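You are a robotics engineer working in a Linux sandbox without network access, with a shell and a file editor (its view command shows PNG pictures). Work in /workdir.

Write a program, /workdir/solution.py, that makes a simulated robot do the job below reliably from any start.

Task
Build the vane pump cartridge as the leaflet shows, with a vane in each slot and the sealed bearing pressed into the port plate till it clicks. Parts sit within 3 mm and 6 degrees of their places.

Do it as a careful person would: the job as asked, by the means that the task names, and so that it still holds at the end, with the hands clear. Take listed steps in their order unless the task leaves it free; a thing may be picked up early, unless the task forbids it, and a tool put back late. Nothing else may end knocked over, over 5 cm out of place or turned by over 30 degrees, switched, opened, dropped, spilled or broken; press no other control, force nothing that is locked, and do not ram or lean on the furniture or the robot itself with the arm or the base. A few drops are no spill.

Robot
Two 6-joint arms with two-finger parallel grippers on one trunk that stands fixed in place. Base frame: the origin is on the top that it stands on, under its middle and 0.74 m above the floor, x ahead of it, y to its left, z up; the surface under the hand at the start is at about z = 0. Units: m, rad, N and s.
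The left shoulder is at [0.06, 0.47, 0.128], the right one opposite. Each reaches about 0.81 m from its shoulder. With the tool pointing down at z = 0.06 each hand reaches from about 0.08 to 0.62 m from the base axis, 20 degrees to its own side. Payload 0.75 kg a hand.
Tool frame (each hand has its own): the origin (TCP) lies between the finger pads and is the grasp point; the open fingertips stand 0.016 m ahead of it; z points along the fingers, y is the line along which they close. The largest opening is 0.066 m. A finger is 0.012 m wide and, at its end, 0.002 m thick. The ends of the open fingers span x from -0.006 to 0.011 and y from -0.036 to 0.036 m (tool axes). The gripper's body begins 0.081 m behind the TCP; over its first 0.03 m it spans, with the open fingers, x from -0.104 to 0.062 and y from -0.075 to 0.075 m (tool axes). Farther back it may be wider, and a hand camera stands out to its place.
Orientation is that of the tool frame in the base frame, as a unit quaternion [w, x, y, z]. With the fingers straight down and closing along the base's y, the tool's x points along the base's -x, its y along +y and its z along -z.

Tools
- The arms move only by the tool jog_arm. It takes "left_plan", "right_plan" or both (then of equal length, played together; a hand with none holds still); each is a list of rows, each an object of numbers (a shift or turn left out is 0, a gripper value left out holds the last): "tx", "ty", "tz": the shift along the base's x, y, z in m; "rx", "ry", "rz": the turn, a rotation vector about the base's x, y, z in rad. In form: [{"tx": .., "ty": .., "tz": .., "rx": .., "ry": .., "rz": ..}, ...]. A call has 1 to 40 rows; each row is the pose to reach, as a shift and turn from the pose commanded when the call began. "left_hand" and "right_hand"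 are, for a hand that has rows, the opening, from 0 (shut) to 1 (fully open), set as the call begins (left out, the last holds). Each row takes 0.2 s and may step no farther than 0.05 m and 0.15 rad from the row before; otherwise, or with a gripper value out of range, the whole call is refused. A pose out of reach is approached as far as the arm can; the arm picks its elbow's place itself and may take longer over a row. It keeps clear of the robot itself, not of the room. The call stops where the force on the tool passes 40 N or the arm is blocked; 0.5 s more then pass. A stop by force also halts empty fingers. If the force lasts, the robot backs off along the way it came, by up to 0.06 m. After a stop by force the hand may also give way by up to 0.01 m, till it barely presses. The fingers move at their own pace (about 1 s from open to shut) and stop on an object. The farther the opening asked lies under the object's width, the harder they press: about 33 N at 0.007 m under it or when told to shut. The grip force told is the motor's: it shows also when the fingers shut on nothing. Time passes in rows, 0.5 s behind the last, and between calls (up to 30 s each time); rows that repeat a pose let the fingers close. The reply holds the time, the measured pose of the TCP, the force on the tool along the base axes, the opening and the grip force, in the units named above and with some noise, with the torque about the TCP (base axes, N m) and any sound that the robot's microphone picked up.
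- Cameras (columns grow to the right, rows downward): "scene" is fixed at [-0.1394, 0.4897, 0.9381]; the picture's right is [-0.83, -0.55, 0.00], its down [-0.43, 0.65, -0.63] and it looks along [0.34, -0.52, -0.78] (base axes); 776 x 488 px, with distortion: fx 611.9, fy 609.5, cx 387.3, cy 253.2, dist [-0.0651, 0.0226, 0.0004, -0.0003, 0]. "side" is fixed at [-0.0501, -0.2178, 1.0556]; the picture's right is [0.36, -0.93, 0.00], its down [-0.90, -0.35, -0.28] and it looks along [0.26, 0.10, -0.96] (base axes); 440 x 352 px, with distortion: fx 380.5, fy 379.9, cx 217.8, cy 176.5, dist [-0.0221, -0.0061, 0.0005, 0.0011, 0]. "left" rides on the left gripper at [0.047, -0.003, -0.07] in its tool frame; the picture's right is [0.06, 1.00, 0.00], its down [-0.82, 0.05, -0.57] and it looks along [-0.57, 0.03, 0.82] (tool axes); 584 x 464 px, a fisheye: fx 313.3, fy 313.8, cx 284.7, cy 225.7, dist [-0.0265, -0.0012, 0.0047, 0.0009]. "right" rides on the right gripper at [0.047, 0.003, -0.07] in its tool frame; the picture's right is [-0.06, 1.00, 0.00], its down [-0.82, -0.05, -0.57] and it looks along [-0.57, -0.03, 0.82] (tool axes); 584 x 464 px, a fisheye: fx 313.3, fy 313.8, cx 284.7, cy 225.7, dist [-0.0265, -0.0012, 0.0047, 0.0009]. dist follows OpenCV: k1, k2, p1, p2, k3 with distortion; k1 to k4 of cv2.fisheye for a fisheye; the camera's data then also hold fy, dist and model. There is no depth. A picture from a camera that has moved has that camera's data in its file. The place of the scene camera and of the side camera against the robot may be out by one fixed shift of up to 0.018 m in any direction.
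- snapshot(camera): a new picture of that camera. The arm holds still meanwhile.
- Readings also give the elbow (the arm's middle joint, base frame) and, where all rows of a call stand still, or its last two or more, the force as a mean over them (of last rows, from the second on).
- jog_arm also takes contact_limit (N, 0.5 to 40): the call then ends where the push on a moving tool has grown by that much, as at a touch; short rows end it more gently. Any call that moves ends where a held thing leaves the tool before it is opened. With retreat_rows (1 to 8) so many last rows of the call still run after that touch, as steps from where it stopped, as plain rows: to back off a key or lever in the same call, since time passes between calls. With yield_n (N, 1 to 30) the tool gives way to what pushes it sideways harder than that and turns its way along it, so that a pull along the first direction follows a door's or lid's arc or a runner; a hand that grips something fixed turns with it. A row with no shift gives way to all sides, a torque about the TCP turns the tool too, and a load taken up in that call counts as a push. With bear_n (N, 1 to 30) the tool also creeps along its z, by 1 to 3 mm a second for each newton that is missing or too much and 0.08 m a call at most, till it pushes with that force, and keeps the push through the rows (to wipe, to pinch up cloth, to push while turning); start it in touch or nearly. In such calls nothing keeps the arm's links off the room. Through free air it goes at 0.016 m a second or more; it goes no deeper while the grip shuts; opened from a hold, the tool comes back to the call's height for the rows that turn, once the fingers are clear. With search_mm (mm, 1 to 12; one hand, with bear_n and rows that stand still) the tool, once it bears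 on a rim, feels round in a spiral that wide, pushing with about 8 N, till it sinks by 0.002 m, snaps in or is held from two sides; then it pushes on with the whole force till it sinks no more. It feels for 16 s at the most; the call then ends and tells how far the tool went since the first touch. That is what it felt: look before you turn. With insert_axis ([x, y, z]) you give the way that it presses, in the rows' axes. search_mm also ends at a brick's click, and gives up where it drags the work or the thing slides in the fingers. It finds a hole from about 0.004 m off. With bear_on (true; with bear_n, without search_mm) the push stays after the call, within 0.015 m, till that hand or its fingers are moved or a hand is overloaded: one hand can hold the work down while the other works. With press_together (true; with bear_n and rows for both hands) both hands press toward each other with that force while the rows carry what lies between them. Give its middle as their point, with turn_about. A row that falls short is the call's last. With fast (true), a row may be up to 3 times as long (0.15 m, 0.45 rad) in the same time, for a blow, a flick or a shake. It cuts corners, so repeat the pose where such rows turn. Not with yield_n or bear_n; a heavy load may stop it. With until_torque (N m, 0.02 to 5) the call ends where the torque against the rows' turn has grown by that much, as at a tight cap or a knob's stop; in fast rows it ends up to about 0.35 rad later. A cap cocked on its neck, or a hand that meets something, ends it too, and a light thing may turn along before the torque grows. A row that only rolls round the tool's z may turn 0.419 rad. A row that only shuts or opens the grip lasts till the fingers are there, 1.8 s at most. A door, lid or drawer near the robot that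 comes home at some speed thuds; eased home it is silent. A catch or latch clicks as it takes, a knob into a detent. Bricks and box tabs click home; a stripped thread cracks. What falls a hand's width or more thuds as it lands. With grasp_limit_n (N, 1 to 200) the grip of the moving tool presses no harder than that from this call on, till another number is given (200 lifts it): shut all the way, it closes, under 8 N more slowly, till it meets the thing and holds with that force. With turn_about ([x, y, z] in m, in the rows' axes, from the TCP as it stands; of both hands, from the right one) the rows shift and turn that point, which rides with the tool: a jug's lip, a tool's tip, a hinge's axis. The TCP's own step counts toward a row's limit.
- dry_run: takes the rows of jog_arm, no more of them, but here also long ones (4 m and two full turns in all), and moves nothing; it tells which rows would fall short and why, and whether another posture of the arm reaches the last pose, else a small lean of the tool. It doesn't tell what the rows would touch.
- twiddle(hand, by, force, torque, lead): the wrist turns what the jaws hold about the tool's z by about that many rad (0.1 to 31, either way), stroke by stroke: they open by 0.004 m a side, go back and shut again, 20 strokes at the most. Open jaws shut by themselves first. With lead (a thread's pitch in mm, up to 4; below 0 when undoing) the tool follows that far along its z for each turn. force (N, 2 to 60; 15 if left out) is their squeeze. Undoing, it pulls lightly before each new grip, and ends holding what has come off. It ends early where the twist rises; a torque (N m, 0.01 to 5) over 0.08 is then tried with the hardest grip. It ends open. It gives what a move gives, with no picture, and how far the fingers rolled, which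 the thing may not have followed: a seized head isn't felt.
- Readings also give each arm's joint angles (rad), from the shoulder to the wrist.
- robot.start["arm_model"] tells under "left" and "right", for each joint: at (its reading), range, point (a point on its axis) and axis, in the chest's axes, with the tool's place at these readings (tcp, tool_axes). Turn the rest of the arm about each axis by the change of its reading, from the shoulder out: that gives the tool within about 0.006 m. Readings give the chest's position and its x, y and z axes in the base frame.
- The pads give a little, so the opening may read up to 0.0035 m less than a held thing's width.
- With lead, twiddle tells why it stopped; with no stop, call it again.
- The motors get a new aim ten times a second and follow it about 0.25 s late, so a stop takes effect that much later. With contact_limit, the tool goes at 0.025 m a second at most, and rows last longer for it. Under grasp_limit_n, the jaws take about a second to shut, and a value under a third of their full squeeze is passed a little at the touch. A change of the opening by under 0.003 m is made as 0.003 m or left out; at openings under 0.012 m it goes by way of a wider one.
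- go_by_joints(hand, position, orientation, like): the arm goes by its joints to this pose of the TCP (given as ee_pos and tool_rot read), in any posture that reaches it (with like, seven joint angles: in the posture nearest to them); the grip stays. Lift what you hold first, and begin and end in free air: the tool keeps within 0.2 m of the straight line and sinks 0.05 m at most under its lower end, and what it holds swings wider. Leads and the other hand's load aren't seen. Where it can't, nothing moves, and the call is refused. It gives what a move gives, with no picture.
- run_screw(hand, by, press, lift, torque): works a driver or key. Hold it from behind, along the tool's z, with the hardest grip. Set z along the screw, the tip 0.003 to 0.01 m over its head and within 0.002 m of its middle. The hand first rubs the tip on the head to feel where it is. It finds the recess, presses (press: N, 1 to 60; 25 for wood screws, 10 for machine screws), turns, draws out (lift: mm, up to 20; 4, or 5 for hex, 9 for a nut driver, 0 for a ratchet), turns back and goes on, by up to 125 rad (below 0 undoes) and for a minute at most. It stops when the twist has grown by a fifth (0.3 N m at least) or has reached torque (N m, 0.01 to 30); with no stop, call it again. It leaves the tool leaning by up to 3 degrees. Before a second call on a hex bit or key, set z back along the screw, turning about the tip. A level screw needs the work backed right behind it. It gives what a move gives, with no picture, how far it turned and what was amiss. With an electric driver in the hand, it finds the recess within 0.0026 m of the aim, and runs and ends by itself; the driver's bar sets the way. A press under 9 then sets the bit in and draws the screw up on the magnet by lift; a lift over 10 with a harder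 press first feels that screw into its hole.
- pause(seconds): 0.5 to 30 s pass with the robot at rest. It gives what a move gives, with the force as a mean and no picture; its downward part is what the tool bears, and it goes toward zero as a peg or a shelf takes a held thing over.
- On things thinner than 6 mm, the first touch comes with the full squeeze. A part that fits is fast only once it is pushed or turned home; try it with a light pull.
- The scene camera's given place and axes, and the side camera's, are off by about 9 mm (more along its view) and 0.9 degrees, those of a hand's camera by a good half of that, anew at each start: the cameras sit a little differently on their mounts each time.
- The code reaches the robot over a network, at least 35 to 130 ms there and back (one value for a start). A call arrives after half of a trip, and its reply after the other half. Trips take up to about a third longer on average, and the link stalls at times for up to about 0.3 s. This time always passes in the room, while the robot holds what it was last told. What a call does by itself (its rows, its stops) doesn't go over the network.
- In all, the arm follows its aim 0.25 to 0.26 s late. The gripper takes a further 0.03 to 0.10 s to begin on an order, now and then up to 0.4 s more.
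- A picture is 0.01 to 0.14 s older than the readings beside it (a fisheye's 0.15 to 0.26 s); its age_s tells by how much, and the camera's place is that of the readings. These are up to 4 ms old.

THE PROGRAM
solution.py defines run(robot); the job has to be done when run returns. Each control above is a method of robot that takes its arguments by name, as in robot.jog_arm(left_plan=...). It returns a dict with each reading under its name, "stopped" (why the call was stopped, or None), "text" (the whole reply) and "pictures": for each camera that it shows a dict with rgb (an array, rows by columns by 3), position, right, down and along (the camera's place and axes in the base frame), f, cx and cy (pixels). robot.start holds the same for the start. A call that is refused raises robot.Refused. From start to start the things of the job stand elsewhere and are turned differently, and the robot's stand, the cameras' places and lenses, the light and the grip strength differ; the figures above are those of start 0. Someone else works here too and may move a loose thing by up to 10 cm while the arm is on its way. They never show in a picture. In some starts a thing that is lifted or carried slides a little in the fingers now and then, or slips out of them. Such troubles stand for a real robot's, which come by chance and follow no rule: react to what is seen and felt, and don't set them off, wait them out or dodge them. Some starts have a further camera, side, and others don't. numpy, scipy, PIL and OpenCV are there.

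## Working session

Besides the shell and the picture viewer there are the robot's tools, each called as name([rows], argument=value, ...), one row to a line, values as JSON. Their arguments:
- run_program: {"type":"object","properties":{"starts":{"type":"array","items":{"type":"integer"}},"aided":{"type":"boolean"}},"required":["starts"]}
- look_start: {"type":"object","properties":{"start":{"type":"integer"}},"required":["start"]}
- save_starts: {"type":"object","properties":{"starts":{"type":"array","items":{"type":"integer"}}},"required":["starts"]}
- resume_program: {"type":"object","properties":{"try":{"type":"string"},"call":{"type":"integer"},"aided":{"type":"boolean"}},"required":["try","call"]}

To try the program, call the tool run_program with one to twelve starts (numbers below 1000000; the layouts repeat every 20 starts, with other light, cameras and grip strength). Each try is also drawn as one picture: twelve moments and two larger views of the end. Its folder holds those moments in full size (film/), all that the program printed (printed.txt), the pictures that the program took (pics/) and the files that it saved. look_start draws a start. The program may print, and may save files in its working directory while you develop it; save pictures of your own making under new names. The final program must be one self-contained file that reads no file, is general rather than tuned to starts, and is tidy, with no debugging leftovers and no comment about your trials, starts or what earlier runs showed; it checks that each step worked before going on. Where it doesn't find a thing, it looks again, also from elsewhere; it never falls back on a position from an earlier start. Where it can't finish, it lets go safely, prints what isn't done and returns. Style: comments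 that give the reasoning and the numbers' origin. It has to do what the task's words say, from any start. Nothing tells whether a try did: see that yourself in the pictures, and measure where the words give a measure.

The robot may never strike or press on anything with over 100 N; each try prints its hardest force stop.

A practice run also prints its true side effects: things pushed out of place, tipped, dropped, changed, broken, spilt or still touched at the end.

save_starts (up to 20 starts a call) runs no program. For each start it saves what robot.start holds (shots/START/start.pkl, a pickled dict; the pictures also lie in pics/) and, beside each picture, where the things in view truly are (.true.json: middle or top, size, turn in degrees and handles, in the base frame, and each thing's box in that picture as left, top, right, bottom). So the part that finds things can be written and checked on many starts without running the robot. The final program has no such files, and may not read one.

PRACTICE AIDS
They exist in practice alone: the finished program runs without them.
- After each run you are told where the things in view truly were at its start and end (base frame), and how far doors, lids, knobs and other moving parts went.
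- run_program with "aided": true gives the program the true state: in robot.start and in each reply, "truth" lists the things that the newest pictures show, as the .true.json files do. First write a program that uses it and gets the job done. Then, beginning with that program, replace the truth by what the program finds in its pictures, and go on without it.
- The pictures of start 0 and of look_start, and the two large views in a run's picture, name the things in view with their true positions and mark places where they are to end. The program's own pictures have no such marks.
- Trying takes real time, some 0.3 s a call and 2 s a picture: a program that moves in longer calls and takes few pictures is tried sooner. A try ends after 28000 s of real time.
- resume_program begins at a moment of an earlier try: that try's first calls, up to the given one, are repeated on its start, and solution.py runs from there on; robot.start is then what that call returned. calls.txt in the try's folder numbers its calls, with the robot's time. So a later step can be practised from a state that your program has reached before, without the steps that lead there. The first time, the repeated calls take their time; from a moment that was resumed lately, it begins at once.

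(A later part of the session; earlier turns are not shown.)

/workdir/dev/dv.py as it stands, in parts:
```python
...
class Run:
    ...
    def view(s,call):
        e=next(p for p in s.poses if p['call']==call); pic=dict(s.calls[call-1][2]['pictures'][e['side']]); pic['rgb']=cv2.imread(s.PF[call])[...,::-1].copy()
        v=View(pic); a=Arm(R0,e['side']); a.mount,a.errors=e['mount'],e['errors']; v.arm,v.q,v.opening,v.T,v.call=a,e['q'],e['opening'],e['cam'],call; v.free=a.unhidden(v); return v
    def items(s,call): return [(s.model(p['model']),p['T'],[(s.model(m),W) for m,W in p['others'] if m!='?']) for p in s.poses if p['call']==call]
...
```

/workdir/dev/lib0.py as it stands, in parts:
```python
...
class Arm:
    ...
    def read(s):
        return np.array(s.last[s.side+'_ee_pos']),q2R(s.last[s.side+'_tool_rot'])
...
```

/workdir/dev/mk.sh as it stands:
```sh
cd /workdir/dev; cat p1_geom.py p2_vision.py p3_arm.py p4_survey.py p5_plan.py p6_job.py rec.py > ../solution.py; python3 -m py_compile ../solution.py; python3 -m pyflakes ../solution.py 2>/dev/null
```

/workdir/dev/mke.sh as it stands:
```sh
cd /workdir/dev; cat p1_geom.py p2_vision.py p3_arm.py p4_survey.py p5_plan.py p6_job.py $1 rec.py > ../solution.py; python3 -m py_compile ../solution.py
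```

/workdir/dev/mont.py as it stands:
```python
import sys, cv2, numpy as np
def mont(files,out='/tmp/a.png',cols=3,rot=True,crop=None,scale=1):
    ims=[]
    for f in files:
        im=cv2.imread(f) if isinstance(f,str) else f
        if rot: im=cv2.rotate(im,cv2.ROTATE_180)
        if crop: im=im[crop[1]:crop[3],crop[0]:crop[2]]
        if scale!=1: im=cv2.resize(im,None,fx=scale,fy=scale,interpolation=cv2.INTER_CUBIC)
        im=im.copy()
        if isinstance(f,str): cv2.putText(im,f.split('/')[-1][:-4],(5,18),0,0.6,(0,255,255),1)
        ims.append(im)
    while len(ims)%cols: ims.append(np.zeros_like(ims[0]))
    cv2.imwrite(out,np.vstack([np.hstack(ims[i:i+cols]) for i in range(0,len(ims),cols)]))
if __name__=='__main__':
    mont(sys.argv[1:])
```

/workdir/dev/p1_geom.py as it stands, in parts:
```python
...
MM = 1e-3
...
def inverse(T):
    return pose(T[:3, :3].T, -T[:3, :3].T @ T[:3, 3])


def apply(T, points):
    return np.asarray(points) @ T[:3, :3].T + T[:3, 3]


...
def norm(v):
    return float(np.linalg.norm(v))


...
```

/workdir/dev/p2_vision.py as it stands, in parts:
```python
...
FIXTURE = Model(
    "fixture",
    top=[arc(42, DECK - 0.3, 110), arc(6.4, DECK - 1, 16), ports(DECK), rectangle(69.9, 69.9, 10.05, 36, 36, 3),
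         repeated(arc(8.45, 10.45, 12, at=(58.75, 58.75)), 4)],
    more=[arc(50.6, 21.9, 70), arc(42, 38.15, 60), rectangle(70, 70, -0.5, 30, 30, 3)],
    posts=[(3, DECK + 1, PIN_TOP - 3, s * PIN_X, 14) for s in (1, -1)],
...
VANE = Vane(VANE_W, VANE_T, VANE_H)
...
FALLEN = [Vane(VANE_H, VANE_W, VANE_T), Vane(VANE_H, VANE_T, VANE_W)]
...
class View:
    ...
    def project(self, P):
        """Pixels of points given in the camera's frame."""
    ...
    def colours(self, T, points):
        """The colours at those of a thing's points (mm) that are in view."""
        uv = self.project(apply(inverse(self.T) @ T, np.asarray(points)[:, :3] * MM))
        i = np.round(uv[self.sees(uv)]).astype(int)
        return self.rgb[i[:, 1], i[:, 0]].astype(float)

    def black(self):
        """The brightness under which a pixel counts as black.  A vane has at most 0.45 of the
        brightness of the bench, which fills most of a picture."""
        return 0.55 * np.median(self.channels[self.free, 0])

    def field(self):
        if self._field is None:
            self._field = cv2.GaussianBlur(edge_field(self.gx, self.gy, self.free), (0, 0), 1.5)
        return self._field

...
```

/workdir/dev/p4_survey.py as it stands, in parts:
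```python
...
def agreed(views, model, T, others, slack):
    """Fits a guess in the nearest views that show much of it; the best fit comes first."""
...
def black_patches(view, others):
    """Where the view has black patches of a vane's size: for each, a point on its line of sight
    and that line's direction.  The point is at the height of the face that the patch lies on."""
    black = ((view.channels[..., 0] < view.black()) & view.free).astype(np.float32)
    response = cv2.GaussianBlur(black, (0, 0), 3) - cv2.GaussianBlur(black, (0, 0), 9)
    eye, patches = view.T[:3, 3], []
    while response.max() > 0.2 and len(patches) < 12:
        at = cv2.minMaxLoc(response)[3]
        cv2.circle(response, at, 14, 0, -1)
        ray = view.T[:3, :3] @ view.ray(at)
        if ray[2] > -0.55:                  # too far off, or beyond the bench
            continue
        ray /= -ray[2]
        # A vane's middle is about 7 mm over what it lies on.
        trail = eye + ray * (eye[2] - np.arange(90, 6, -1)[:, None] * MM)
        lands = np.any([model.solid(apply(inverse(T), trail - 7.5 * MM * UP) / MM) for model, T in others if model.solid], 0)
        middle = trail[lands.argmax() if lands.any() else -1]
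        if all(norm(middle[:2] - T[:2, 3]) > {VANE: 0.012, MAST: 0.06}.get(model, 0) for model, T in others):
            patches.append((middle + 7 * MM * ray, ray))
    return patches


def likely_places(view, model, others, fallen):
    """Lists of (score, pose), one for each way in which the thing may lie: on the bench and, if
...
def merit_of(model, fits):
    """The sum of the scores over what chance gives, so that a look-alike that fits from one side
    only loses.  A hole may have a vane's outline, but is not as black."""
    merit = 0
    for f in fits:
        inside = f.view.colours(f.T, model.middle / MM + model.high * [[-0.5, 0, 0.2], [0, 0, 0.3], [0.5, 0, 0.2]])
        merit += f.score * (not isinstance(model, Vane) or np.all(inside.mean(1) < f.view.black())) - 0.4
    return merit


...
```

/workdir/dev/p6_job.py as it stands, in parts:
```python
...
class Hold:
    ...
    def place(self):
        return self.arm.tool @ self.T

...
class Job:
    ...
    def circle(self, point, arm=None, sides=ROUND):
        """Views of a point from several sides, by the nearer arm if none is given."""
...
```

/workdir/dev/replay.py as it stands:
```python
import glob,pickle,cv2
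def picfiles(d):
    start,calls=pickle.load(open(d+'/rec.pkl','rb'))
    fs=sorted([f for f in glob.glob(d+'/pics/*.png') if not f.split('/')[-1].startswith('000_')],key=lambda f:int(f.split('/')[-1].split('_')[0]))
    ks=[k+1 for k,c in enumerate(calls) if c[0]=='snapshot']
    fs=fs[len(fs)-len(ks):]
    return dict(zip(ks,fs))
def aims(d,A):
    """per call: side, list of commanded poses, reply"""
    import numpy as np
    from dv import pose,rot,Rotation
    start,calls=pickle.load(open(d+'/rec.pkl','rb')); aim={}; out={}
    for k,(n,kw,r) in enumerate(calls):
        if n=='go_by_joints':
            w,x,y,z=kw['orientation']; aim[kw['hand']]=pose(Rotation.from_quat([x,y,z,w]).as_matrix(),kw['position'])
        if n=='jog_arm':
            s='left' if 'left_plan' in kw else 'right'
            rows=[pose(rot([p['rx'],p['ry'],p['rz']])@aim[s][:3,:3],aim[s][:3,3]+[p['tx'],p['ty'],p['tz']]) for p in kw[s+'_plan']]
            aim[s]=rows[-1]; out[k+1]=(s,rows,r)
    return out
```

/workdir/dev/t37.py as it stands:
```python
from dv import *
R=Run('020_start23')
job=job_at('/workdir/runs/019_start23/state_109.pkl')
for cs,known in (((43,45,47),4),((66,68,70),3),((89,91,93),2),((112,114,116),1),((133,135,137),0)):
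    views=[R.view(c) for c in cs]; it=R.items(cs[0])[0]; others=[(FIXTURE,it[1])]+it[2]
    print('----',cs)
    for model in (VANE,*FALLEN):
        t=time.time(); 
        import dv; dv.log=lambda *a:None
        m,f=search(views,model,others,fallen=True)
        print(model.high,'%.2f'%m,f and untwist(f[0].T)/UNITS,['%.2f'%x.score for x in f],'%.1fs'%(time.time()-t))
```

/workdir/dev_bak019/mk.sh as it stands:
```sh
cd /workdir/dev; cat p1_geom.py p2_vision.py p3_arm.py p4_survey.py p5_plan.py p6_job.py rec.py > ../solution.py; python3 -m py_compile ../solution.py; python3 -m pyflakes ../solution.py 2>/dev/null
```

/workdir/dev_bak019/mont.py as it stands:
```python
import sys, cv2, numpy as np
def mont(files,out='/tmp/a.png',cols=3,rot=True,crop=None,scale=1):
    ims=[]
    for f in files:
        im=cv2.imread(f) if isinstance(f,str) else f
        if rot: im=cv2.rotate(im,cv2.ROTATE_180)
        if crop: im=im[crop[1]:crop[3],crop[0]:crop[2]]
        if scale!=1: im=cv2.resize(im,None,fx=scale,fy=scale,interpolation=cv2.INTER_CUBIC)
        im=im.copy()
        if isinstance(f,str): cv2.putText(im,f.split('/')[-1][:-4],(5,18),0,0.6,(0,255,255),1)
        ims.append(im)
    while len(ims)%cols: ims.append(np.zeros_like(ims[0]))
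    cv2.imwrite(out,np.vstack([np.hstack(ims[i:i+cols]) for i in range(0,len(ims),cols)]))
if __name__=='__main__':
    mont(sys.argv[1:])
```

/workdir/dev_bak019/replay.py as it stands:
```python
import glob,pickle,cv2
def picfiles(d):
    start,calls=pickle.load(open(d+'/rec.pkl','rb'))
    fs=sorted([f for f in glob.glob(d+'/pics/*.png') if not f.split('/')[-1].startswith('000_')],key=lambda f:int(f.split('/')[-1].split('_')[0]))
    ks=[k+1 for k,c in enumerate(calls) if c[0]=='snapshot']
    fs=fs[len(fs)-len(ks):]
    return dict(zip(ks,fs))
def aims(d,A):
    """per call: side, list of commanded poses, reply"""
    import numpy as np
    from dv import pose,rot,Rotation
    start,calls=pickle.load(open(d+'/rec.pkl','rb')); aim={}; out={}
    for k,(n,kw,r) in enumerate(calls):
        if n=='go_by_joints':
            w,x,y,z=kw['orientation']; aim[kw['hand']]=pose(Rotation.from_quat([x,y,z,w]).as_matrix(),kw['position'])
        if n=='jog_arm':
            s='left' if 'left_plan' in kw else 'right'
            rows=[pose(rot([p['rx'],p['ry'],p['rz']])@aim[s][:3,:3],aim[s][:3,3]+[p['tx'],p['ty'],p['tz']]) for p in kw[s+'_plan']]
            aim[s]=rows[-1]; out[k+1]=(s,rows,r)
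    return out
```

```bash
cd /workdir/dev; cat > t38.py <<'E'
from dv import *
import dv; dv.log=lambda *a:None
R=Run('020_start23')
for cs,known in (((43,45,47),4),((66,68,70),3),((89,91,93),2),((112,114,116),1),((133,135,137),0)):
    views=[R.view(c) for c in cs]; it=R.items(cs[0])[0]; others=[(FIXTURE,it[1])]+it[2]
    print('----',cs)
    for model in (VANE,*FALLEN):
        places=[]
        for lists in zip(*(likely_places(view, model, others, True) for view in views)):
            tried=[]
            for _, T in sorted(sum(lists, []), key=lambda place: -place[0]):
                if len(tried) < 3 and all(norm(T[:3, 3] - t[:3, 3]) > 0.02 for t in tried): tried.append(T)
            places+=tried
        for T in places:
            fits=agreed(views,model,T,others,1)
            if not fits: continue
            s=''
            for f in fits:
                inside=f.view.colours(f.T, model.middle / MM + model.high * [[-0.5, 0, 0.2], [0, 0, 0.3], [0.5, 0, 0.2]])
                s+=' | %.2f %s'%(f.score,np.round(inside.mean(1)/(f.view.black()/.55),2))
            if max(f.score for f in fits)>.55: print(model.high,np.round(fits[0].T[:3,3]/MM),s)
E
python3 t38.py
```

```text
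---- (43, 45, 47)
[ 7.   2.4 24. ] [ 247. -256.    5.]  | 0.99 [0.42 0.51 0.45] | 0.94 [0.26 0.42 0.21] | 0.82 [0.27 0.36 0.35]
[ 7.   2.4 24. ] [ 261. -304.   -0.]  | 0.70 [1.46 1.39 1.38] | 0.52 [1.42 1.41 1.4 ] | 0.47 [1.51 1.54 1.55]
[ 7.   2.4 24. ] [ 114. -211.   12.]  | 0.70 [0.52 0.4  0.42]
[12.   7.   4.8] [ 110. -205.   13.]  | 0.68 [1.18 0.4  1.27]
[12.   2.4 14. ] [ 269. -301.   -2.]  | 0.99 [1.61 1.64 1.65] | 0.68 [0.57 0.53 0.56] | 0.44 [0.44 0.42 0.47]
[12.   2.4 14. ] [262. -38.  31.]  | 0.70 [0.5  0.62 0.56] | 0.61 [0.55 0.7  0.6 ] | 0.53 [0.46 0.44 0.4 ]
[12.   2.4 14. ] [ 241. -261.   20.]  | 0.56 [1.02 0.3  0.48] | 0.55 [0.25 0.44 1.36] | 0.48 [1.24 0.22 0.35]
---- (66, 68, 70)
[ 7.   2.4 24. ] [ 298. -301.    1.]  | 0.97 [0.47 0.7  0.66] | 0.97 [0.38 0.5  0.47] | 0.97 [0.25 0.28 0.28]
[ 7.   2.4 24. ] [ 247. -257.    6.]  | 1.00 [0.27 0.36 0.29] | 0.99 [0.33 0.43 0.29] | 0.91 [0.68 0.66 0.64]
[ 7.   2.4 24. ] [ 269. -305.   -2.]  | 0.82 [0.4  0.46 0.47] | 0.54 [1.58 1.58 1.58] | 0.46 [0.77 0.69 0.67]
[12.   7.   4.8] [ 110. -203.    7.]  | 0.62 [1.2  0.4  0.86]
[12.   7.   4.8] [179. -63.   3.]  | 0.72 [0.34 0.54 0.59] | 0.62 [0.27 0.51 0.62]
[12.   7.   4.8] [ 254. -262.   30.]  | 0.71 [0.27 0.28 1.58] | 0.54 [1.2  1.33 1.61] | 0.44 [0.24 0.24 1.56]
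[12.   2.4 14. ] [ 256. -301.   -1.]  | 0.99 [1.58 1.57 1.58] | 0.98 [1.61 1.56 1.5 ] | 0.54 [1.42 1.48 1.49]
[12.   2.4 14. ] [ 254. -263.   27.]  | 0.72 [0.3  0.41 1.57] | 0.62 [0.67 0.67 1.65] | 0.58 [0.31 0.58 1.6 ]
---- (89, 91, 93)
[ 7.   2.4 24. ] [ 298. -304.   -1.]  | 0.98 [0.17 0.25 0.19]
[ 7.   2.4 24. ] [ 596. -104.    5.]  | 0.74 [1.44 1.48 1.48] | 0.43 [1.45 1.57 1.56]
[ 7.   2.4 24. ] [602.  31.  12.]  | 0.81 [] | 0.63 [1.46 1.32 1.32]
[12.   7.   4.8] [ 270. -119.    5.]  | 0.98 [0.49 0.49 0.49] | 0.97 [0.55 0.56 0.55] | 0.94 [0.46 0.45 0.46]
[12.   7.   4.8] [ 302. -312.    0.]  | 0.86 [0.25 0.17 0.15]
[12.   7.   4.8] [ 238. -253.   25.]  | 0.67 [1.48 0.36 0.22]
[12.   2.4 14. ] [602.  31.  11.]  | 0.84 [1.52 1.46 1.52] | 0.54 [1.46 1.44 1.34]
[12.   2.4 14. ] [594. -69.  -6.]  | 0.67 [0.52 0.47 0.62] | 0.32 [0.86 0.9  0.89]
[12.   2.4 14. ] [284.   6.  39.]  | 0.76 [0.62 0.65 0.64]
---- (112, 114, 116)
[ 7.   2.4 24. ] [ 298. -304.   -1.]  | 0.99 [0.19 0.18 0.18]
[ 7.   2.4 24. ] [398. -70.   6.]  | 0.81 [0.45 0.47 0.43] | 0.44 [0.2  0.36 0.29]
[ 7.   2.4 24. ] [ 242. -252.   11.]  | 0.78 [0.22 0.26 0.23]
[12.   7.   4.8] [ 270. -120.    3.]  | 0.98 [0.45 0.44 0.45] | 0.97 [0.53 0.54 0.53] | 0.95 [0.4  0.42 0.43]
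[12.   7.   4.8] [ 303. -312.   -1.]  | 0.85 [0.19 0.19 0.15]
[12.   7.   4.8] [ 112. -203.    8.]  | 0.60 [1.01 0.48 0.72]
[12.   2.4 14. ] [402. -69.   9.]  | 0.88 [0.4  0.51 0.42] | 0.87 [0.45 0.44 0.46]
[12.   2.4 14. ] [387. -38.  11.]  | 0.61 [0.79 0.98 0.95] | 0.56 [0.68 0.65 0.64] | 0.36 [0.71 0.35 0.43]
---- (133, 135, 137)
[ 7.   2.4 24. ] [ 299. -303.   -1.]  | 0.99 [0.21 0.3  0.19]
[ 7.   2.4 24. ] [ 244. -257.    9.]  | 0.96 [0.32 0.41 0.31] | 0.96 [0.31 0.34 0.3 ]
[ 7.   2.4 24. ] [ 109. -199.   18.]  | 0.77 [0.35 0.35 0.34] | 0.46 [0.45 0.46 0.45] | 0.44 [0.97 1.   0.94]
[12.   7.   4.8] [ 271. -121.    2.]  | 0.99 [0.49 0.5  0.51] | 0.98 [0.5  0.47 0.49] | 0.98 [0.6  0.61 0.62]
[12.   7.   4.8] [ 299. -303.    5.]  | 0.78 [0.21 0.18 0.16]
[12.   7.   4.8] [ 148. -165.    8.]  | 0.61 [0.12 0.14 0.13] | 0.54 [0.12 0.12 0.14] | 0.44 [0.53 0.44 0.53]
[12.   2.4 14. ] [ 147. -162.    1.]  | 0.98 [0.46 0.51 0.4 ] | 0.97 [0.53 0.57 0.57] | 0.92 [0.41 0.43 0.44]
[12.   2.4 14. ] [ 267. -121.    2.]  | 0.74 [0.49 0.51 0.48] | 0.62 [0.5 0.5 0.5] | 0.31 [0.95 0.92 0.94]
[12.   2.4 14. ] [ 246. -253.   18.]  | 0.89 [0.31] | 0.52 [0.42 0.4  1.43]
```

```bash
cd /workdir/dev; python3 - <<'E'
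import re
s=open('p2_vision.py').read()
old=s[s.index("    def black(self):"):s.index("    def field(self):")]
new='''    def blackness(self, brightness):
        """From 0 to 1.  A vane has 0.2 to 0.7 of the brightness of the bench, which fills most
        of a picture."""
        return np.clip(3 - brightness / (0.3 * np.median(self.channels[self.free, 0])), 0, 1)

'''
s=s.replace(old,new); open('p2_vision.py','w').write(s)
s=open('p4_survey.py').read()
s=s.replace("black = ((view.channels[..., 0] < view.black()) & view.free).astype(np.float32)","black = (view.blackness(view.channels[..., 0]) * view.free).astype(np.float32)")
s=s.replace("merit += f.score * (not isinstance(model, Vane) or np.all(inside.mean(1) < f.view.black())) - 0.4",
 "merit += f.score * (f.view.blackness(inside.mean(1).max(initial=0)) if isinstance(model, Vane) else 1) - 0.4")
open('p4_survey.py','w').write(s)
E
python3 t37.py
```

```text
---- (43, 45, 47)
[ 7.   2.4 24. ] 1.56 [ 247.14 -255.98    5.08   -0.26   -1.58   19.09] ['0.99', '0.94', '0.82'] 0.9s
[12.   7.   4.8] -0.40 [ 110.51 -204.94   13.21    0.41   -0.24   60.16] ['0.69'] 0.8s
[12.   2.4 14. ] -0.08 [ 267.53 -306.83    3.87    0.18    0.37   24.4 ] ['0.67', '0.44', '0.00'] 0.8s
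---- (66, 68, 70)
[ 7.   2.4 24. ] 1.45 [ 246.71 -256.73    5.3    -0.46   -1.58   20.33] ['1.00', '0.99', '0.90'] 0.8s
[12.   7.   4.8] 0.44 [178.55 -62.07   2.44  -0.31   0.13  28.02] ['0.73', '0.64'] 0.8s
[12.   2.4 14. ] -0.40 [ 109.98 -202.63    5.02   -0.28    0.74   29.4 ] ['0.42'] 0.7s
---- (89, 91, 93)
[ 7.   2.4 24. ] 0.58 [ 297.89 -303.69   -0.63   -0.32    0.57   60.2 ] ['0.98'] 0.7s
[12.   7.   4.8] 1.69 [ 269.63 -119.53    4.85   -0.05   -0.67   99.62] ['0.98', '0.97', '0.94'] 0.7s
[12.   2.4 14. ] 0.24 [283.95   6.68  37.19   0.21   0.53 107.01] ['0.76'] 0.6s
---- (112, 114, 116)
[ 7.   2.4 24. ] 0.59 [ 298.74 -304.92   -1.55    0.55    0.42   59.69] ['0.99'] 0.7s
[12.   7.   4.8] 0.44 [ 303.67 -313.12   -1.67    0.01    0.3   120.82] ['0.84'] 0.7s
[12.   2.4 14. ] -0.49 [398.35 -29.78  15.48   0.21   0.55  88.68] ['0.61', '0.59', '0.36'] 0.7s
---- (133, 135, 137)
[ 7.   2.4 24. ] 1.12 [ 243.76 -257.27    9.04    0.64   -0.59   26.77] ['0.96', '0.96'] 0.7s
[12.   7.   4.8] 1.69 [ 270.65 -121.33    2.41   -0.14   -0.41   99.44] ['0.99', '0.98', '0.98'] 0.6s
[12.   2.4 14. ] 1.66 [ 147.   -161.78    1.2     0.13    0.7    21.98] ['0.98', '0.97', '0.92'] 0.7s
```

```bash
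cd /workdir/dev; cat > t39.py <<'E'
from dv import *
import dv; dv.log=lambda *a:None
R=Run('020_start23'); ims=[]
for c in (112,114,116):
    v=R.view(c); it=R.items(112)[0]; others=[(FIXTURE,it[1])]+it[2]
    im=v.rgb[...,::-1].copy(); b=(v.blackness(v.channels[...,0])*v.free*255).astype(np.uint8)
    for foot,ray in black_patches(v,others):
        uv=v.project(apply(inverse(v.T),foot)); cv2.circle(im,tuple(np.round(uv).astype(int)),8,(0,0,255),1)
    ims+=[im,cv2.cvtColor(b,cv2.COLOR_GRAY2BGR)]
mont(ims[::2]+ims[1::2],cols=3)
im=cv2.imread('/tmp/a.png'); cv2.imwrite('/tmp/a.png',cv2.resize(im,None,fx=.8,fy=.8,interpolation=cv2.INTER_AREA))
E
python3 t39.py
```

```text
(no output)
```

View /tmp/a.png

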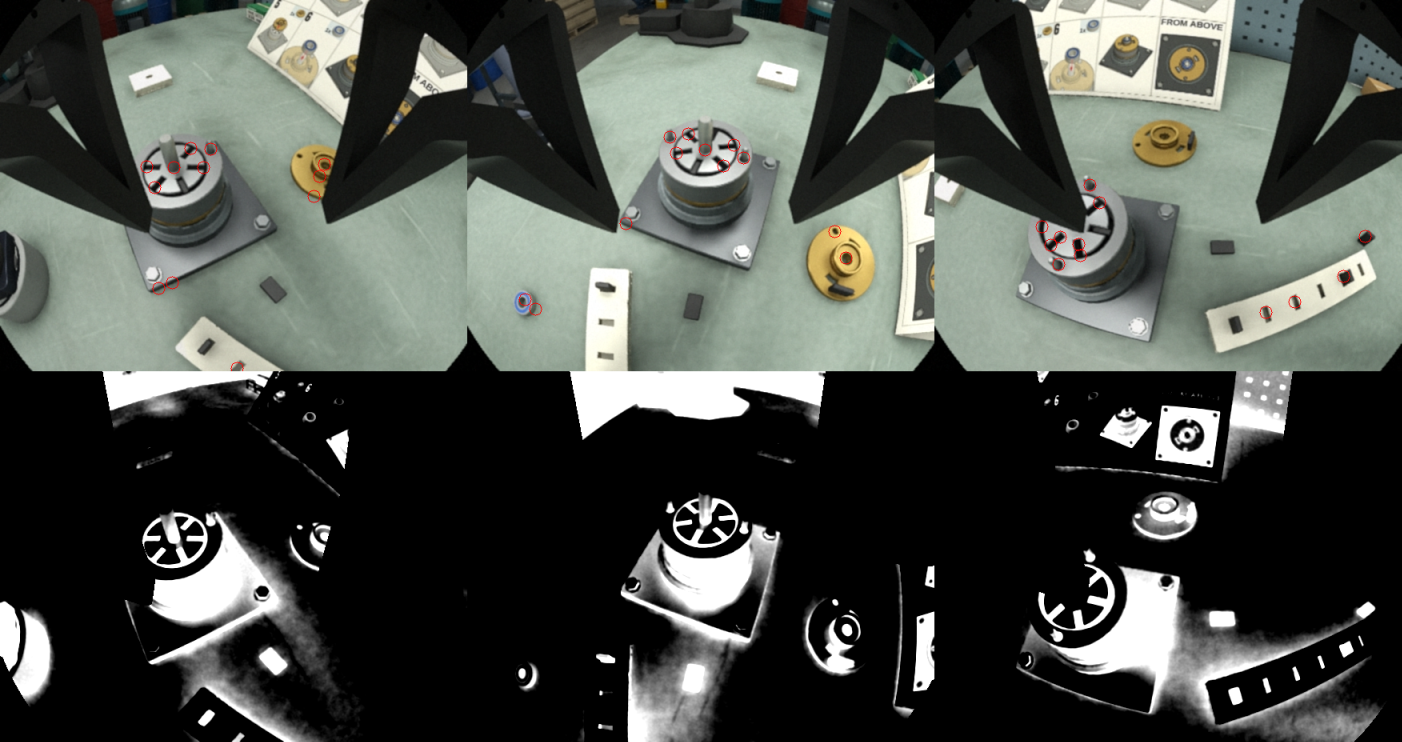

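```bash
cd /workdir/dev; python3 - <<'E'
s=open('p4_survey.py').read()
s=s.replace("black = (view.blackness(view.channels[..., 0]) * view.free).astype(np.float32)","black = ((view.blackness(view.channels[..., 0]) > 0.8) & view.free).astype(np.float32)")
s=s.replace("cv2.GaussianBlur(black, (0, 0), 3) - cv2.GaussianBlur(black, (0, 0), 9)","cv2.GaussianBlur(black, (0, 0), 3.5) - cv2.GaussianBlur(black, (0, 0), 13)")
s=s.replace("while response.max() > 0.2 and len(patches) < 12:","while response.max() > 0.2 and len(patches) < 24:")
open('p4_survey.py','w').write(s)
E
python3 t37.py
```

```text
---- (43, 45, 47)
[ 7.   2.4 24. ] 1.57 [ 247.18 -255.93    4.95   -0.27   -1.57   19.07] ['0.99', '0.96', '0.82'] 1.1s
[12.   7.   4.8] -0.40 [ 110.51 -204.94   13.21    0.41   -0.24   60.16] ['0.69'] 1.1s
[12.   2.4 14. ] 0.25 [261.49 -38.11  31.09   1.23  -0.14  32.67] ['0.67', '0.61', '0.53'] 1.1s
---- (66, 68, 70)
[ 7.   2.4 24. ] 1.45 [ 246.71 -256.73    5.3    -0.46   -1.58   20.33] ['1.00', '0.99', '0.90'] 1.0s
[12.   7.   4.8] 0.44 [178.61 -62.18   2.48  -0.32   0.14  28.09] ['0.72', '0.64'] 1.0s
[12.   2.4 14. ] -0.40 [ 109.98 -202.63    5.02   -0.28    0.74   29.4 ] ['0.42'] 1.0s
---- (89, 91, 93)
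[ 7.   2.4 24. ] 0.58 [ 297.58 -303.03    0.13   -0.41    0.56   60.31] ['0.98'] 1.1s
[12.   7.   4.8] 1.69 [ 269.55 -119.46    5.1    -0.     -0.66   99.61] ['0.98', '0.97', '0.94'] 1.1s
[12.   2.4 14. ] -0.80 [569.29  23.45   7.11  -1.49  -0.38  13.07] ['0.78', '0.57'] 1.1s
---- (112, 114, 116)
[ 7.   2.4 24. ] 0.59 [ 298.07 -303.77   -0.33    0.3     0.41   59.97] ['0.99'] 1.1s
[12.   7.   4.8] 1.70 [ 270.2  -120.29    3.34   -0.23   -0.76   99.6 ] ['0.98', '0.97', '0.95'] 1.1s
[12.   2.4 14. ] 0.95 [401.38 -69.46   9.66  -0.38   0.16  -3.7 ] ['0.88', '0.87'] 1.2s
---- (133, 135, 137)
[ 7.   2.4 24. ] 1.12 [ 243.67 -257.23    9.26    0.67   -0.62   26.77] ['0.96', '0.96'] 1.2s
[12.   7.   4.8] 1.69 [ 270.65 -121.33    2.41   -0.14   -0.41   99.44] ['0.99', '0.98', '0.98'] 1.3s
[12.   2.4 14. ] 1.66 [ 147.02 -161.79    1.23    0.13    0.67   21.96] ['0.98', '0.97', '0.92'] 1.3s
```

```bash
cd /workdir/dev; rm -f resume.txt; sh mk.sh
```

```text
(no output)
```

run_program(starts=[21,22,24,26,27,31])

```text
start 21: the program ran to its end; ended at 1006 s after 415 calls; force stops 0; side effects: none; picture: runs/021_start21/film.png
truly, at the start (base frame, m): cam ring middle [0.343, 0.204, 0.012], turned -156.0 degrees; slotted rotor middle [0.184, 0.051, 0.036], turned -18.0 degrees; carbon vane middle [0.271, -0.125, 0.016], turned -11.0 degrees; carbon vane middle [0.265, -0.156, 0.016], turned -11.0 degrees; carbon vane middle [0.259, -0.188, 0.016], turned -11.0 degrees; carbon vane middle [0.252, -0.219, 0.016], turned -11.0 degrees; carbon vane middle [0.246, -0.25, 0.016], turned -11.0 degrees; carbon vane middle [0.239, -0.282, 0.016], turned -11.0 degrees; port plate middle [0.376, -0.09, 0.01], turned 80.0 degrees; sealed bearing middle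 [0.424, -0.331, 0.005], turned 16.0 degrees; vane rack middle [0.255, -0.203, 0.006], turned -101.0 degrees; leaflet middle [0.627, 0.144, 0.133], turned -88.0 degrees; rotor block middle [0.32, 0.335, 0.008], turned -90.0 degrees
truly, at the end (base frame, m): cam ring middle [0.285, 0.05, 0.058], turned -90.0 degrees; slotted rotor middle [0.285, 0.05, 0.068], turned 150.0 degrees; port plate middle [0.285, 0.05, 0.08], turned 90.0 degrees; sealed bearing middle [0.285, 0.05, 0.09], turned -169.0 degrees; rotor block middle [0.32, 0.335, 0.008], turned -90.0 degrees; vane rack middle [0.252, -0.206, 0.006], turned -102.0 degrees
Setback: the cam ring is not where it was
Done: all parts are seen in their seats, and the bearing has clicked home.

start 22: the program ran to its end; ended at 2097 s after 750 calls; force stops 0; side effects: none; picture: runs/021_start22/film.png
truly, at the start (base frame, m): cam ring middle [0.446, 0.18, 0.012], turned 104.0 degrees; slotted rotor middle [0.348, 0.325, 0.033], turned 54.0 degrees; carbon vane middle [0.242, -0.094, 0.016], turned 8.0 degrees; carbon vane middle [0.246, -0.126, 0.016], turned 8.0 degrees; carbon vane middle [0.25, -0.158, 0.016], turned 8.0 degrees; carbon vane middle [0.255, -0.189, 0.016], turned 8.0 degrees; carbon vane middle [0.259, -0.221, 0.016], turned 8.0 degrees; carbon vane middle [0.263, -0.253, 0.016], turned 8.0 degrees; port plate middle [0.262, 0.212, 0.01], turned 97.0 degrees; sealed bearing middle [0.141, 0.066, 0.005], turned -15.0 degrees; vane rack middle [0.253, -0.173, 0.006], turned -82.0 degrees; rotor block middle [0.271, 0.324, 0.008], turned -93.0 degrees; leaflet middle [0.627, 0.139, 0.133], turned -92.0 degrees
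truly, at the end (base frame, m): cam ring middle [0.285, 0.05, 0.058], turned 90.0 degrees; slotted rotor middle [0.285, 0.05, 0.068], turned 78.0 degrees; carbon vane middle [0.3, 0.036, 0.058], turned 138.0 degrees; port plate middle [0.285, 0.05, 0.084], turned 90.0 degrees; sealed bearing middle [0.285, 0.05, 0.093], turned -102.0 degrees; rotor block middle [0.271, 0.324, 0.008], turned -93.0 degrees; vane rack middle [0.25, -0.176, 0.006], turned -83.0 degrees
Setback: the vane does not go in
Setback: right hand out of reach, approached as far as the arm can
Setback: the port plate does not go in
Setback: the port plate does not go in
Setback: right hand out of reach, approached as far as the arm can
Setback: the bearing is not where it was
Done: all parts are seen in their seats, and the bearing has clicked home.

start 24: the program ran to its end; ended at 854 s after 374 calls; force stops 1, the hardest at 40 N; side effects: none; picture: runs/021_start24/film.png
truly, at the start (base frame, m): cam ring middle [0.4, 0.196, 0.012], turned -69.0 degrees; slotted rotor middle [0.176, 0.246, 0.036], turned 110.0 degrees; carbon vane middle [0.297, -0.124, 0.016], turned -12.0 degrees; carbon vane middle [0.29, -0.155, 0.016], turned -12.0 degrees; carbon vane middle [0.283, -0.187, 0.016], turned -12.0 degrees; carbon vane middle [0.276, -0.218, 0.016], turned -12.0 degrees; carbon vane middle [0.27, -0.249, 0.016], turned -12.0 degrees; carbon vane middle [0.263, -0.281, 0.016], turned -12.0 degrees; port plate middle [0.396, -0.104, 0.01], turned 53.0 degrees; sealed bearing middle [0.398, 0.054, 0.005], turned 66.0 degrees; vane rack middle [0.28, -0.202, 0.006], turned -102.0 degrees; leaflet middle [0.589, -0.055, 0.133], turned -89.0 degrees; rotor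 block middle [0.32, 0.335, 0.008], turned -90.0 degrees
truly, at the end (base frame, m): cam ring middle [0.285, 0.05, 0.058], turned 90.0 degrees; slotted rotor middle [0.285, 0.05, 0.068], turned -89.0 degrees; carbon vane middle [0.266, 0.061, 0.058], turned -30.0 degrees; carbon vane middle [0.285, 0.07, 0.058], turned -89.0 degrees; carbon vane middle [0.303, 0.04, 0.058], turned 150.0 degrees; carbon vane middle [0.302, 0.06, 0.058], turned -150.0 degrees; carbon vane middle [0.267, 0.039, 0.058], turned 31.0 degrees; carbon vane middle [0.285, 0.029, 0.058], turned 91.0 degrees; port plate middle [0.285, 0.05, 0.08], turned 90.0 degrees; sealed bearing middle [0.285, 0.05, 0.09], turned -9.0 degrees; rotor block middle [0.32, 0.335, 0.008], turned -90.0 degrees; vane rack middle [0.276, -0.206, 0.006], turned -102.0 degrees
Setback: stopped in row 6 (right hand): the force on the tool passed its limit at 40 N (the readings are from after the stop); the commanded pose is now the measured one
Done: all parts are seen in their seats, and the bearing has clicked home.

start 26: the program ran to its end; ended at 843 s after 376 calls; force stops 0; side effects: none; picture: runs/021_start26/film.png
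truly, at the start (base frame, m): cam ring middle [0.158, 0.119, 0.012], turned -27.0 degrees; slotted rotor middle [0.397, 0.204, 0.036], turned 27.0 degrees; carbon vane middle [0.167, -0.051, 0.016], turned -13.0 degrees; carbon vane middle [0.16, -0.082, 0.016], turned -13.0 degrees; carbon vane middle [0.153, -0.113, 0.016], turned -13.0 degrees; carbon vane middle [0.145, -0.144, 0.016], turned -13.0 degrees; carbon vane middle [0.138, -0.176, 0.016], turned -13.0 degrees; carbon vane middle [0.13, -0.207, 0.016], turned -13.0 degrees; port plate middle [0.376, -0.136, 0.01], turned -17.0 degrees; sealed bearing middle [0.416, 0.06, 0.005], turned -137.0 degrees; vane rack middle [0.149, -0.129, 0.006], turned -103.0 degrees; leaflet middle [0.605, 0.182, 0.133], turned -75.0 degrees; rotor block middle [0.32, 0.335, 0.008], turned -90.0 degrees
truly, at the end (base frame, m): cam ring middle [0.285, 0.05, 0.058], turned -90.0 degrees; slotted rotor middle [0.285, 0.05, 0.068], turned 28.0 degrees; carbon vane middle [0.267, 0.061, 0.058], turned -32.0 degrees; port plate middle [0.285, 0.05, 0.08], turned -90.0 degrees; sealed bearing middle [0.285, 0.05, 0.09], turned 118.0 degrees; rotor block middle [0.32, 0.335, 0.008], turned -90.0 degrees
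Done: all parts are seen in their seats, and the bearing has clicked home.

start 27: the program ran to its end; ended at 801 s after 347 calls; force stops 0; side effects: none; picture: runs/021_start27/film.png
truly, at the start (base frame, m): cam ring middle [0.19, 0.19, 0.012], turned 144.0 degrees; slotted rotor middle [0.444, 0.127, 0.036], turned 44.0 degrees; carbon vane middle [0.151, -0.04, 0.016], turned -22.0 degrees; carbon vane middle [0.139, -0.07, 0.016], turned -22.0 degrees; carbon vane middle [0.127, -0.1, 0.016], turned -22.0 degrees; carbon vane middle [0.115, -0.129, 0.016], turned -22.0 degrees; carbon vane middle [0.103, -0.159, 0.016], turned -22.0 degrees; carbon vane middle [0.091, -0.189, 0.016], turned -22.0 degrees; port plate middle [0.418, -0.086, 0.01], turned -44.0 degrees; sealed bearing middle [0.529, -0.16, 0.005], turned -42.0 degrees; leaflet middle [0.61, 0.117, 0.133], turned -90.0 degrees; vane rack middle [0.121, -0.115, 0.006], turned -112.0 degrees; rotor block middle [0.32, 0.335, 0.008], turned -90.0 degrees
truly, at the end (base frame, m): cam ring middle [0.285, 0.05, 0.058], turned -90.0 degrees; slotted rotor middle [0.285, 0.05, 0.068], turned -148.0 degrees; carbon vane middle [0.304, 0.04, 0.058], turned 152.0 degrees; port plate middle [0.285, 0.05, 0.08], turned -90.0 degrees; sealed bearing middle [0.285, 0.05, 0.09], turned 62.0 degrees; rotor block middle [0.32, 0.335, 0.008], turned -90.0 degrees
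Done: all parts are seen in their seats, and the bearing has clicked home.

start 31: the program ran to its end; ended at 859 s after 371 calls; force stops 0; side effects: none; picture: runs/021_start31/film.png
truly, at the start (base frame, m): cam ring middle [0.383, 0.094, 0.012], turned 26.0 degrees; slotted rotor middle [0.375, -0.072, 0.036], turned -102.0 degrees; carbon vane middle [0.175, -0.094, 0.016], turned 25.0 degrees; carbon vane middle [0.189, -0.123, 0.016], turned 25.0 degrees; carbon vane middle [0.202, -0.152, 0.016], turned 25.0 degrees; carbon vane middle [0.215, -0.182, 0.016], turned 25.0 degrees; carbon vane middle [0.229, -0.211, 0.016], turned 25.0 degrees; carbon vane middle [0.242, -0.24, 0.016], turned 25.0 degrees; port plate middle [0.056, -0.132, 0.01], turned -171.0 degrees; sealed bearing middle [0.312, -0.234, 0.005], turned 68.0 degrees; vane rack middle [0.209, -0.167, 0.006], turned -65.0 degrees; rotor block middle [0.32, 0.235, 0.008], turned -90.0 degrees
truly, at the end (base frame, m): cam ring middle [0.285, -0.05, 0.058], turned 90.0 degrees; slotted rotor middle [0.285, -0.05, 0.068], turned 91.0 degrees; carbon vane middle [0.303, -0.039, 0.058], turned -150.0 degrees; carbon vane middle [0.267, -0.06, 0.058], turned 31.0 degrees; carbon vane middle [0.285, -0.072, 0.058], turned -89.0 degrees; carbon vane middle [0.267, -0.04, 0.058], turned 150.0 degrees; port plate middle [0.285, -0.05, 0.08], turned 90.0 degrees; sealed bearing middle [0.285, -0.05, 0.09], turned -113.0 degrees; rotor block middle [0.32, 0.235, 0.008], turned -90.0 degrees; vane rack middle [0.207, -0.168, 0.006], turned -65.0 degrees
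Done: all parts are seen in their seats, and the bearing has clicked home.
```

```bash
cd /workdir/runs/021_start22; grep -E "===|felt|NOTE|seated|SETBACK|wide|slot| at " log.txt | cut -c1-200 | head -150
```

```text
[77] === found rotor [26.8  26.98 38.  ] merit 1.04 [334.23 322.82   2.95  14.95  30.2   48.58]
[77] === direct cam ring [41.98 42.   24.  ] left lean 0 cost 0.3 [0.29 0.05]
[105]  at [-0.73  0.17  1.89  0.01  0.19 -0.06]
[110]  seated True [ 0.11 -0.27 -3.22 -0.44 -0.65 -1.45]
[110] === direct rotor [26.8  26.98 38.  ] left lean 0 cost 0.0 [0.29 0.05]
[136]  at [-0.13  0.18  0.86  0.15 -0.11  0.47]
[141]  seated True [ 0.32 -0.35  0.   -1.12 -0.46 -0.25]
[141] === direct vane [ 7.   2.4 24. ] right lean -20 cost 2.1 [0.29 0.02]
[162]  at [ 0.14  0.65 14.57  0.05 -0.09 -0.02]
[167]    slot 18 brassy 0.11 r/b 1.05 [111. 111. 104.]
[167]  seated True [0. 0. 0. 0. 0. 0.]
[167] === direct vane [ 7.   2.4 24. ] right lean -15 cost 2.2 [0.27 0.04]
[191]  at [-0.13  0.23 14.43  0.16  0.14  0.23]
[196]    slot 18 brassy 0.00 r/b 1.05 [126.  126.  119.5]
[196]  seated True [0. 0. 0. 0. 0. 0.]
[196] === direct vane [ 7.   2.4 24. ] right lean 10 cost 12.5 [0.31 0.06]
[221]  at [ 0.22 -0.24 20.82  0.65 -0.81 -0.22]
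[222] NOTE jog_arm stopped in row 2 (right hand): it sank and bears again, or is held from two sides; the commanded pose is now the measured one [('the right tool went since the first touch', [0.0004,
[223]  felt [ 0.99  0.43 12.95  0.53 -0.89 -0.3 ]
[228]    slot 18 brassy 0.00 r/b 1.04 [116. 115. 111.]
[228]  seated True [0. 0. 0. 0. 0. 0.]
[228] === direct vane [ 7.   2.4 24. ] right lean 15 cost 12.9 [0.29 0.07]
[242]   wide 0.00 0.68
[244]   wide 0.11 0.98
[252]  at [ 3.79 -1.28 24.09 -0.4  -1.33 -0.13]
[253] NOTE jog_arm stopped in row 2 (right hand): it sank and bears again, or is held from two sides; the commanded pose is now the measured one [('the right tool went since the first touch', [-0.0002
[254]  felt [ 5.66 -0.94 23.11 -0.25 -1.95  1.23]
[255] NOTE jog_arm None [('the right tool went since the first touch', [-0.0009, -0.001, 0.0008])]
[255]  felt [ 5.7  -0.14 23.99 -0.72 -3.4   1.62]
[264]  at [ 2.46 -1.94 21.37 -0.33 -1.03  0.01]
[265] NOTE jog_arm None [('the right tool went since the first touch', [-0.0005, 0.0012, -0.0008])]
[265]  felt [ 4.32 -1.81 20.69 -0.55 -1.91 -0.35]
[266] NOTE jog_arm None [('the right tool went since the first touch', [0.0016, 0.0027, -0.0003])]
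[266]  felt [ 6.53 -3.37 20.46 -0.35 -1.33 -0.16]
[279]  at [ 2.3  -1.22 20.63 -0.38 -0.64 -0.08]
[280] NOTE jog_arm None [('the right tool went since the first touch', [0.0007, 0.0054, -0.0013])]
[280]  felt [ 8.2  -1.97 19.22 -0.39 -1.31 -0.48]
[281] NOTE jog_arm None [('the right tool went since the first touch', [0.0045, -0.003, 0.0022])]
[281]  felt [ 5.88 -6.18 21.53 -0.2  -2.08  1.43]
[300]  at [ -4.99 -22.79  22.01  -1.64  -1.53  -0.04]
[301] NOTE jog_arm None [('the right tool went since the first touch', [0.0018, -0.0059, -0.0002])]
[301]  felt [-10.8  -24.69  21.84  -1.81  -1.57   0.16]
[302] NOTE jog_arm None [('the right tool went since the first touch', [0.0018, 0.0014, 0.0003])]
[302]  felt [ -9.93 -25.65  22.14  -0.76  -0.33   1.3 ]
[303] === SETBACK the vane does not go in
[312] NOTE jog_arm None [('right hand out of reach, approached as far as the arm can', 'row 5 (row 5: the arm is stretched; short by 0.004 m and 0.0 rad)')]
[313] === SETBACK right hand out of reach, approached as far as the arm can
[322] === found vane [ 7.   2.4 24. ] merit 1.73 [472.72  37.65   2.75  -0.19   0.55  89.07]
[322] === direct vane [ 7.   2.4 24. ] left lean -25 cost 2.7 [0.29 0.07]
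[343]  at [-2.88 -1.25 25.8  -0.74  1.25  0.1 ]
[344] NOTE jog_arm None [('the left tool went since the first touch', [0.0015, 0.0015, -0.0001])]
[344]  felt [-1.35 -2.85 25.89 -0.71  1.25  0.26]
[345] NOTE jog_arm None [('the left tool went since the first touch', [0.0013, 0.0004, -0.0015])]
[345]  felt [-1.01 -3.91 24.35 -0.4   0.86 -0.89]
[358]  at [ 0.72 -0.15 12.8  -0.29  0.16  0.05]
[363]    slot 18 brassy 0.00 r/b 1.04 [92.  93.  87.5]
[363]  seated True [0. 0. 0. 0. 0. 0.]
[363] === direct vane [ 7.   2.4 24. ] right lean -25 cost 5.2 [0.31 0.03]
[387]  at [-1.06  0.54 24.71  0.52  0.73  0.13]
[388] NOTE jog_arm stopped in row 2 (right hand): it sank and bears again, or is held from two sides; the commanded pose is now the measured one [('the right tool went since the first touch', [0.0003,
[389]  felt [ 0.78 -1.21 11.23  1.01  1.24  0.04]
[394]    slot 18 brassy 0.00 r/b 1.04 [104.5 104.   99.5]
[394]  seated True [0. 0. 0. 0. 0. 0.]
[394] === direct vane [ 7.   2.4 24. ] right lean 20 cost 17.5 [0.28 0.06]
[410]   wide 0.00 0.99
[412]   wide 0.28 0.71
[431]  at [ 8.42 -1.51  8.76 -1.86 -0.65 -0.57]
[436]    slot 18 brassy 0.00 r/b 1.04 [83.  82.5 78.5]
[436]  seated True [0. 0. 0. 0. 0. 0.]
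[436] === direct port plate [41.98 42.   19.  ] left lean 0 cost 0.0 [0.29 0.05]
[474]  at [ 2.13  0.65 15.61 -0.01 -0.41  0.25]
[475] NOTE jog_arm None [('the left tool went since the first touch', [0.0004, -0.0009, -0.0005])]
[475]  felt [ 2.36  0.41 15.42  1.44  0.48  0.06]
[476] NOTE jog_arm None [('the left tool went since the first touch', [-0.0002, 0.0019, 0.0005])]
[476]  felt [ 2.83  1.8  15.47 -0.34 -1.04 -1.11]
[497]  at [ 0.08 -0.03 16.4  -0.51  0.1  -0.58]
[498] NOTE jog_arm None [('the left tool went since the first touch', [0.0008, -0.0005, -0.0004])]
[498]  felt [ 0.28 -0.67 15.98  0.23  1.31  1.01]
[499] NOTE jog_arm None [('the left tool went since the first touch', [0.0016, 0.001, 0.0003])]
[499]  felt [ 1.91 -0.16 16.4  -0.28  1.6   4.8 ]
[502]   wide 0.38 0.65
[518]  at [16.97 13.38 33.7   0.61  0.15  3.67]
[519] NOTE jog_arm stopped in row 2 (left hand): it sank and bears again, or is held from two sides; the commanded pose is now the measured one [('the left tool went since the first touch', [0.0028, -
[520]  felt [22.92 12.44 25.93  0.81 -0.81  5.67]
[521] NOTE jog_arm None [('the left tool went since the first touch', [0.0067, 0.0008, -0.0046])]
[521]  felt [29.67 13.51 21.03  1.11 -1.23  6.96]
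[524]   wide 0.14 0.52
[526]   wide 0.50 0.65
[534]  at [ 0.54 -0.27 36.48 -0.06 -1.08  0.04]
[535] NOTE jog_arm stopped in row 2 (left hand): it sank and bears again, or is held from two sides; the commanded pose is now the measured one [('the left tool went since the first touch', [-0.0012, 
[536]  felt [-1.06  1.08 17.71 -0.78 -0.57  0.13]
[537] NOTE jog_arm None [('the left tool went since the first touch', [-0.0023, 0.0016, -0.001])]
[537]  felt [-3.1   3.16 16.51 -0.13 -1.35  0.24]
[538] === SETBACK the port plate does not go in
[552] === found port plate [41.98 42.   19.  ] merit 1.50 [ 390.41 -123.34   -1.47   -0.93   -0.95   79.55]
[552] === direct port plate [41.98 42.   19.  ] right lean 20 cost 1.0 [0.29 0.05]
[573]  at [ 0.57  1.81 14.65  0.64 -0.52 -0.21]
[574] NOTE jog_arm None [('the right tool went since the first touch', [-0.0011, -0.0025, -0.0006])]
[574]  felt [-0.65 -0.31 13.98  1.67 -0.34  0.02]
[575] NOTE jog_arm None [('the right tool went since the first touch', [0.0028, 0.0051, 0.0011])]
[575]  felt [ 2.1   4.82 15.05  0.6  -0.06  0.02]
[578]   wide 0.56 0.72
[595]  at [ 4.56  2.14 28.53  0.78 -0.88  0.27]
[596] NOTE jog_arm stopped in row 2 (right hand): it sank and bears again, or is held from two sides; the commanded pose is now the measured one [('the right tool went since the first touch', [-0.0016
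[597]  felt [ 2.79 -1.12 18.25  2.9  -0.75  0.31]
[598] NOTE jog_arm None [('the right tool went since the first touch', [-0.0022, -0.0054, -0.0014])]
[598]  felt [ 0.93 -6.32 16.89  3.48 -0.59  0.36]
[617]  at [-1.35 -4.21 34.42  0.62 -0.3  -0.32]
[618] NOTE jog_arm stopped in row 2 (right hand): it sank and bears again, or is held from two sides; the commanded pose is now the measured one [('the right tool went since the first touch', [0.001, 
[619]  felt [-0.43 -1.18 15.36  0.27 -0.04 -0.41]
[620] NOTE jog_arm stopped in row 2 (right hand): it sank and bears again, or is held from two sides; the commanded pose is now the measured one [('the right tool went since the first touch', [0.0011,
[621]  felt [ 0.6   1.58  8.14 -0.66  0.45 -0.92]
[632]  at [ 3.45 -0.34 14.22  0.56 -0.89  0.07]
[633] NOTE jog_arm stopped in row 2 (right hand): it sank and bears again, or is held from two sides; the commanded pose is now the measured one [('the right tool went since the first touch', [-0.0012
[634]  felt [ 2.34 -2.55  9.18  1.64 -1.35  0.06]
[635] NOTE jog_arm None [('the right tool went since the first touch', [0.0003, -0.0002, -0.0002])]
[635]  felt [ 2.54 -2.88  8.88  1.4  -0.98 -0.86]
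[636] === SETBACK the port plate does not go in
[638] NOTE jog_arm None [('right hand out of reach, approached as far as the arm can', 'row 37 (row 37: joint 5 at its end (1 is at the shoulder); short by 0.003 m and 0.087 rad)')]
[639] === SETBACK right hand out of reach, approached as far as the arm can
[653] === found port plate [41.98 42.   19.  ] merit 1.47 [ 379.74 -120.01   -1.78    0.17   -0.33   18.48]
[653] === direct port plate [41.98 42.   19.  ] right lean 20 cost 1.2 [0.29 0.05]
[675]  at [ 0.36  0.15  4.78  0.12 -0.29 -0.33]
[676] NOTE jog_arm None [('the right tool went since the first touch', [-0.0008, -0.0015, -0.0006])]
[676]  felt [-0.05 -1.01  4.6   2.4  -0.9  -2.32]
[677] NOTE jog_arm None [('the right tool went since the first touch', [0.0006, 0.0008, 0.0004])]
[677]  felt [ 0.2  -0.47  5.01  0.66 -0.43  1.02]
[682]  seated True [ 0.34 -0.72  4.69  2.5   2.81  1.26]
[682] === direct bearing [13.95 14.   10.  ] left lean 0 cost 2.0 [0.29 0.05]
[689] === SETBACK the bearing is not where it was
[697] === found bearing [13.95 14.   10.  ] merit 1.66 [177.77  15.42  -2.89   0.58   0.19   0.  ]
[697] === direct bearing [13.95 14.   10.  ] left lean 0 cost 2.0 [0.29 0.05]
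[725]  at [-0.03 -0.47  6.26 -0.29  0.1   0.17]
[730]  seated True [ 0.3  -0.52  1.42  0.4   1.12  0.  ]
[747] NOTE jog_arm None [('heard', 'snap')]
```

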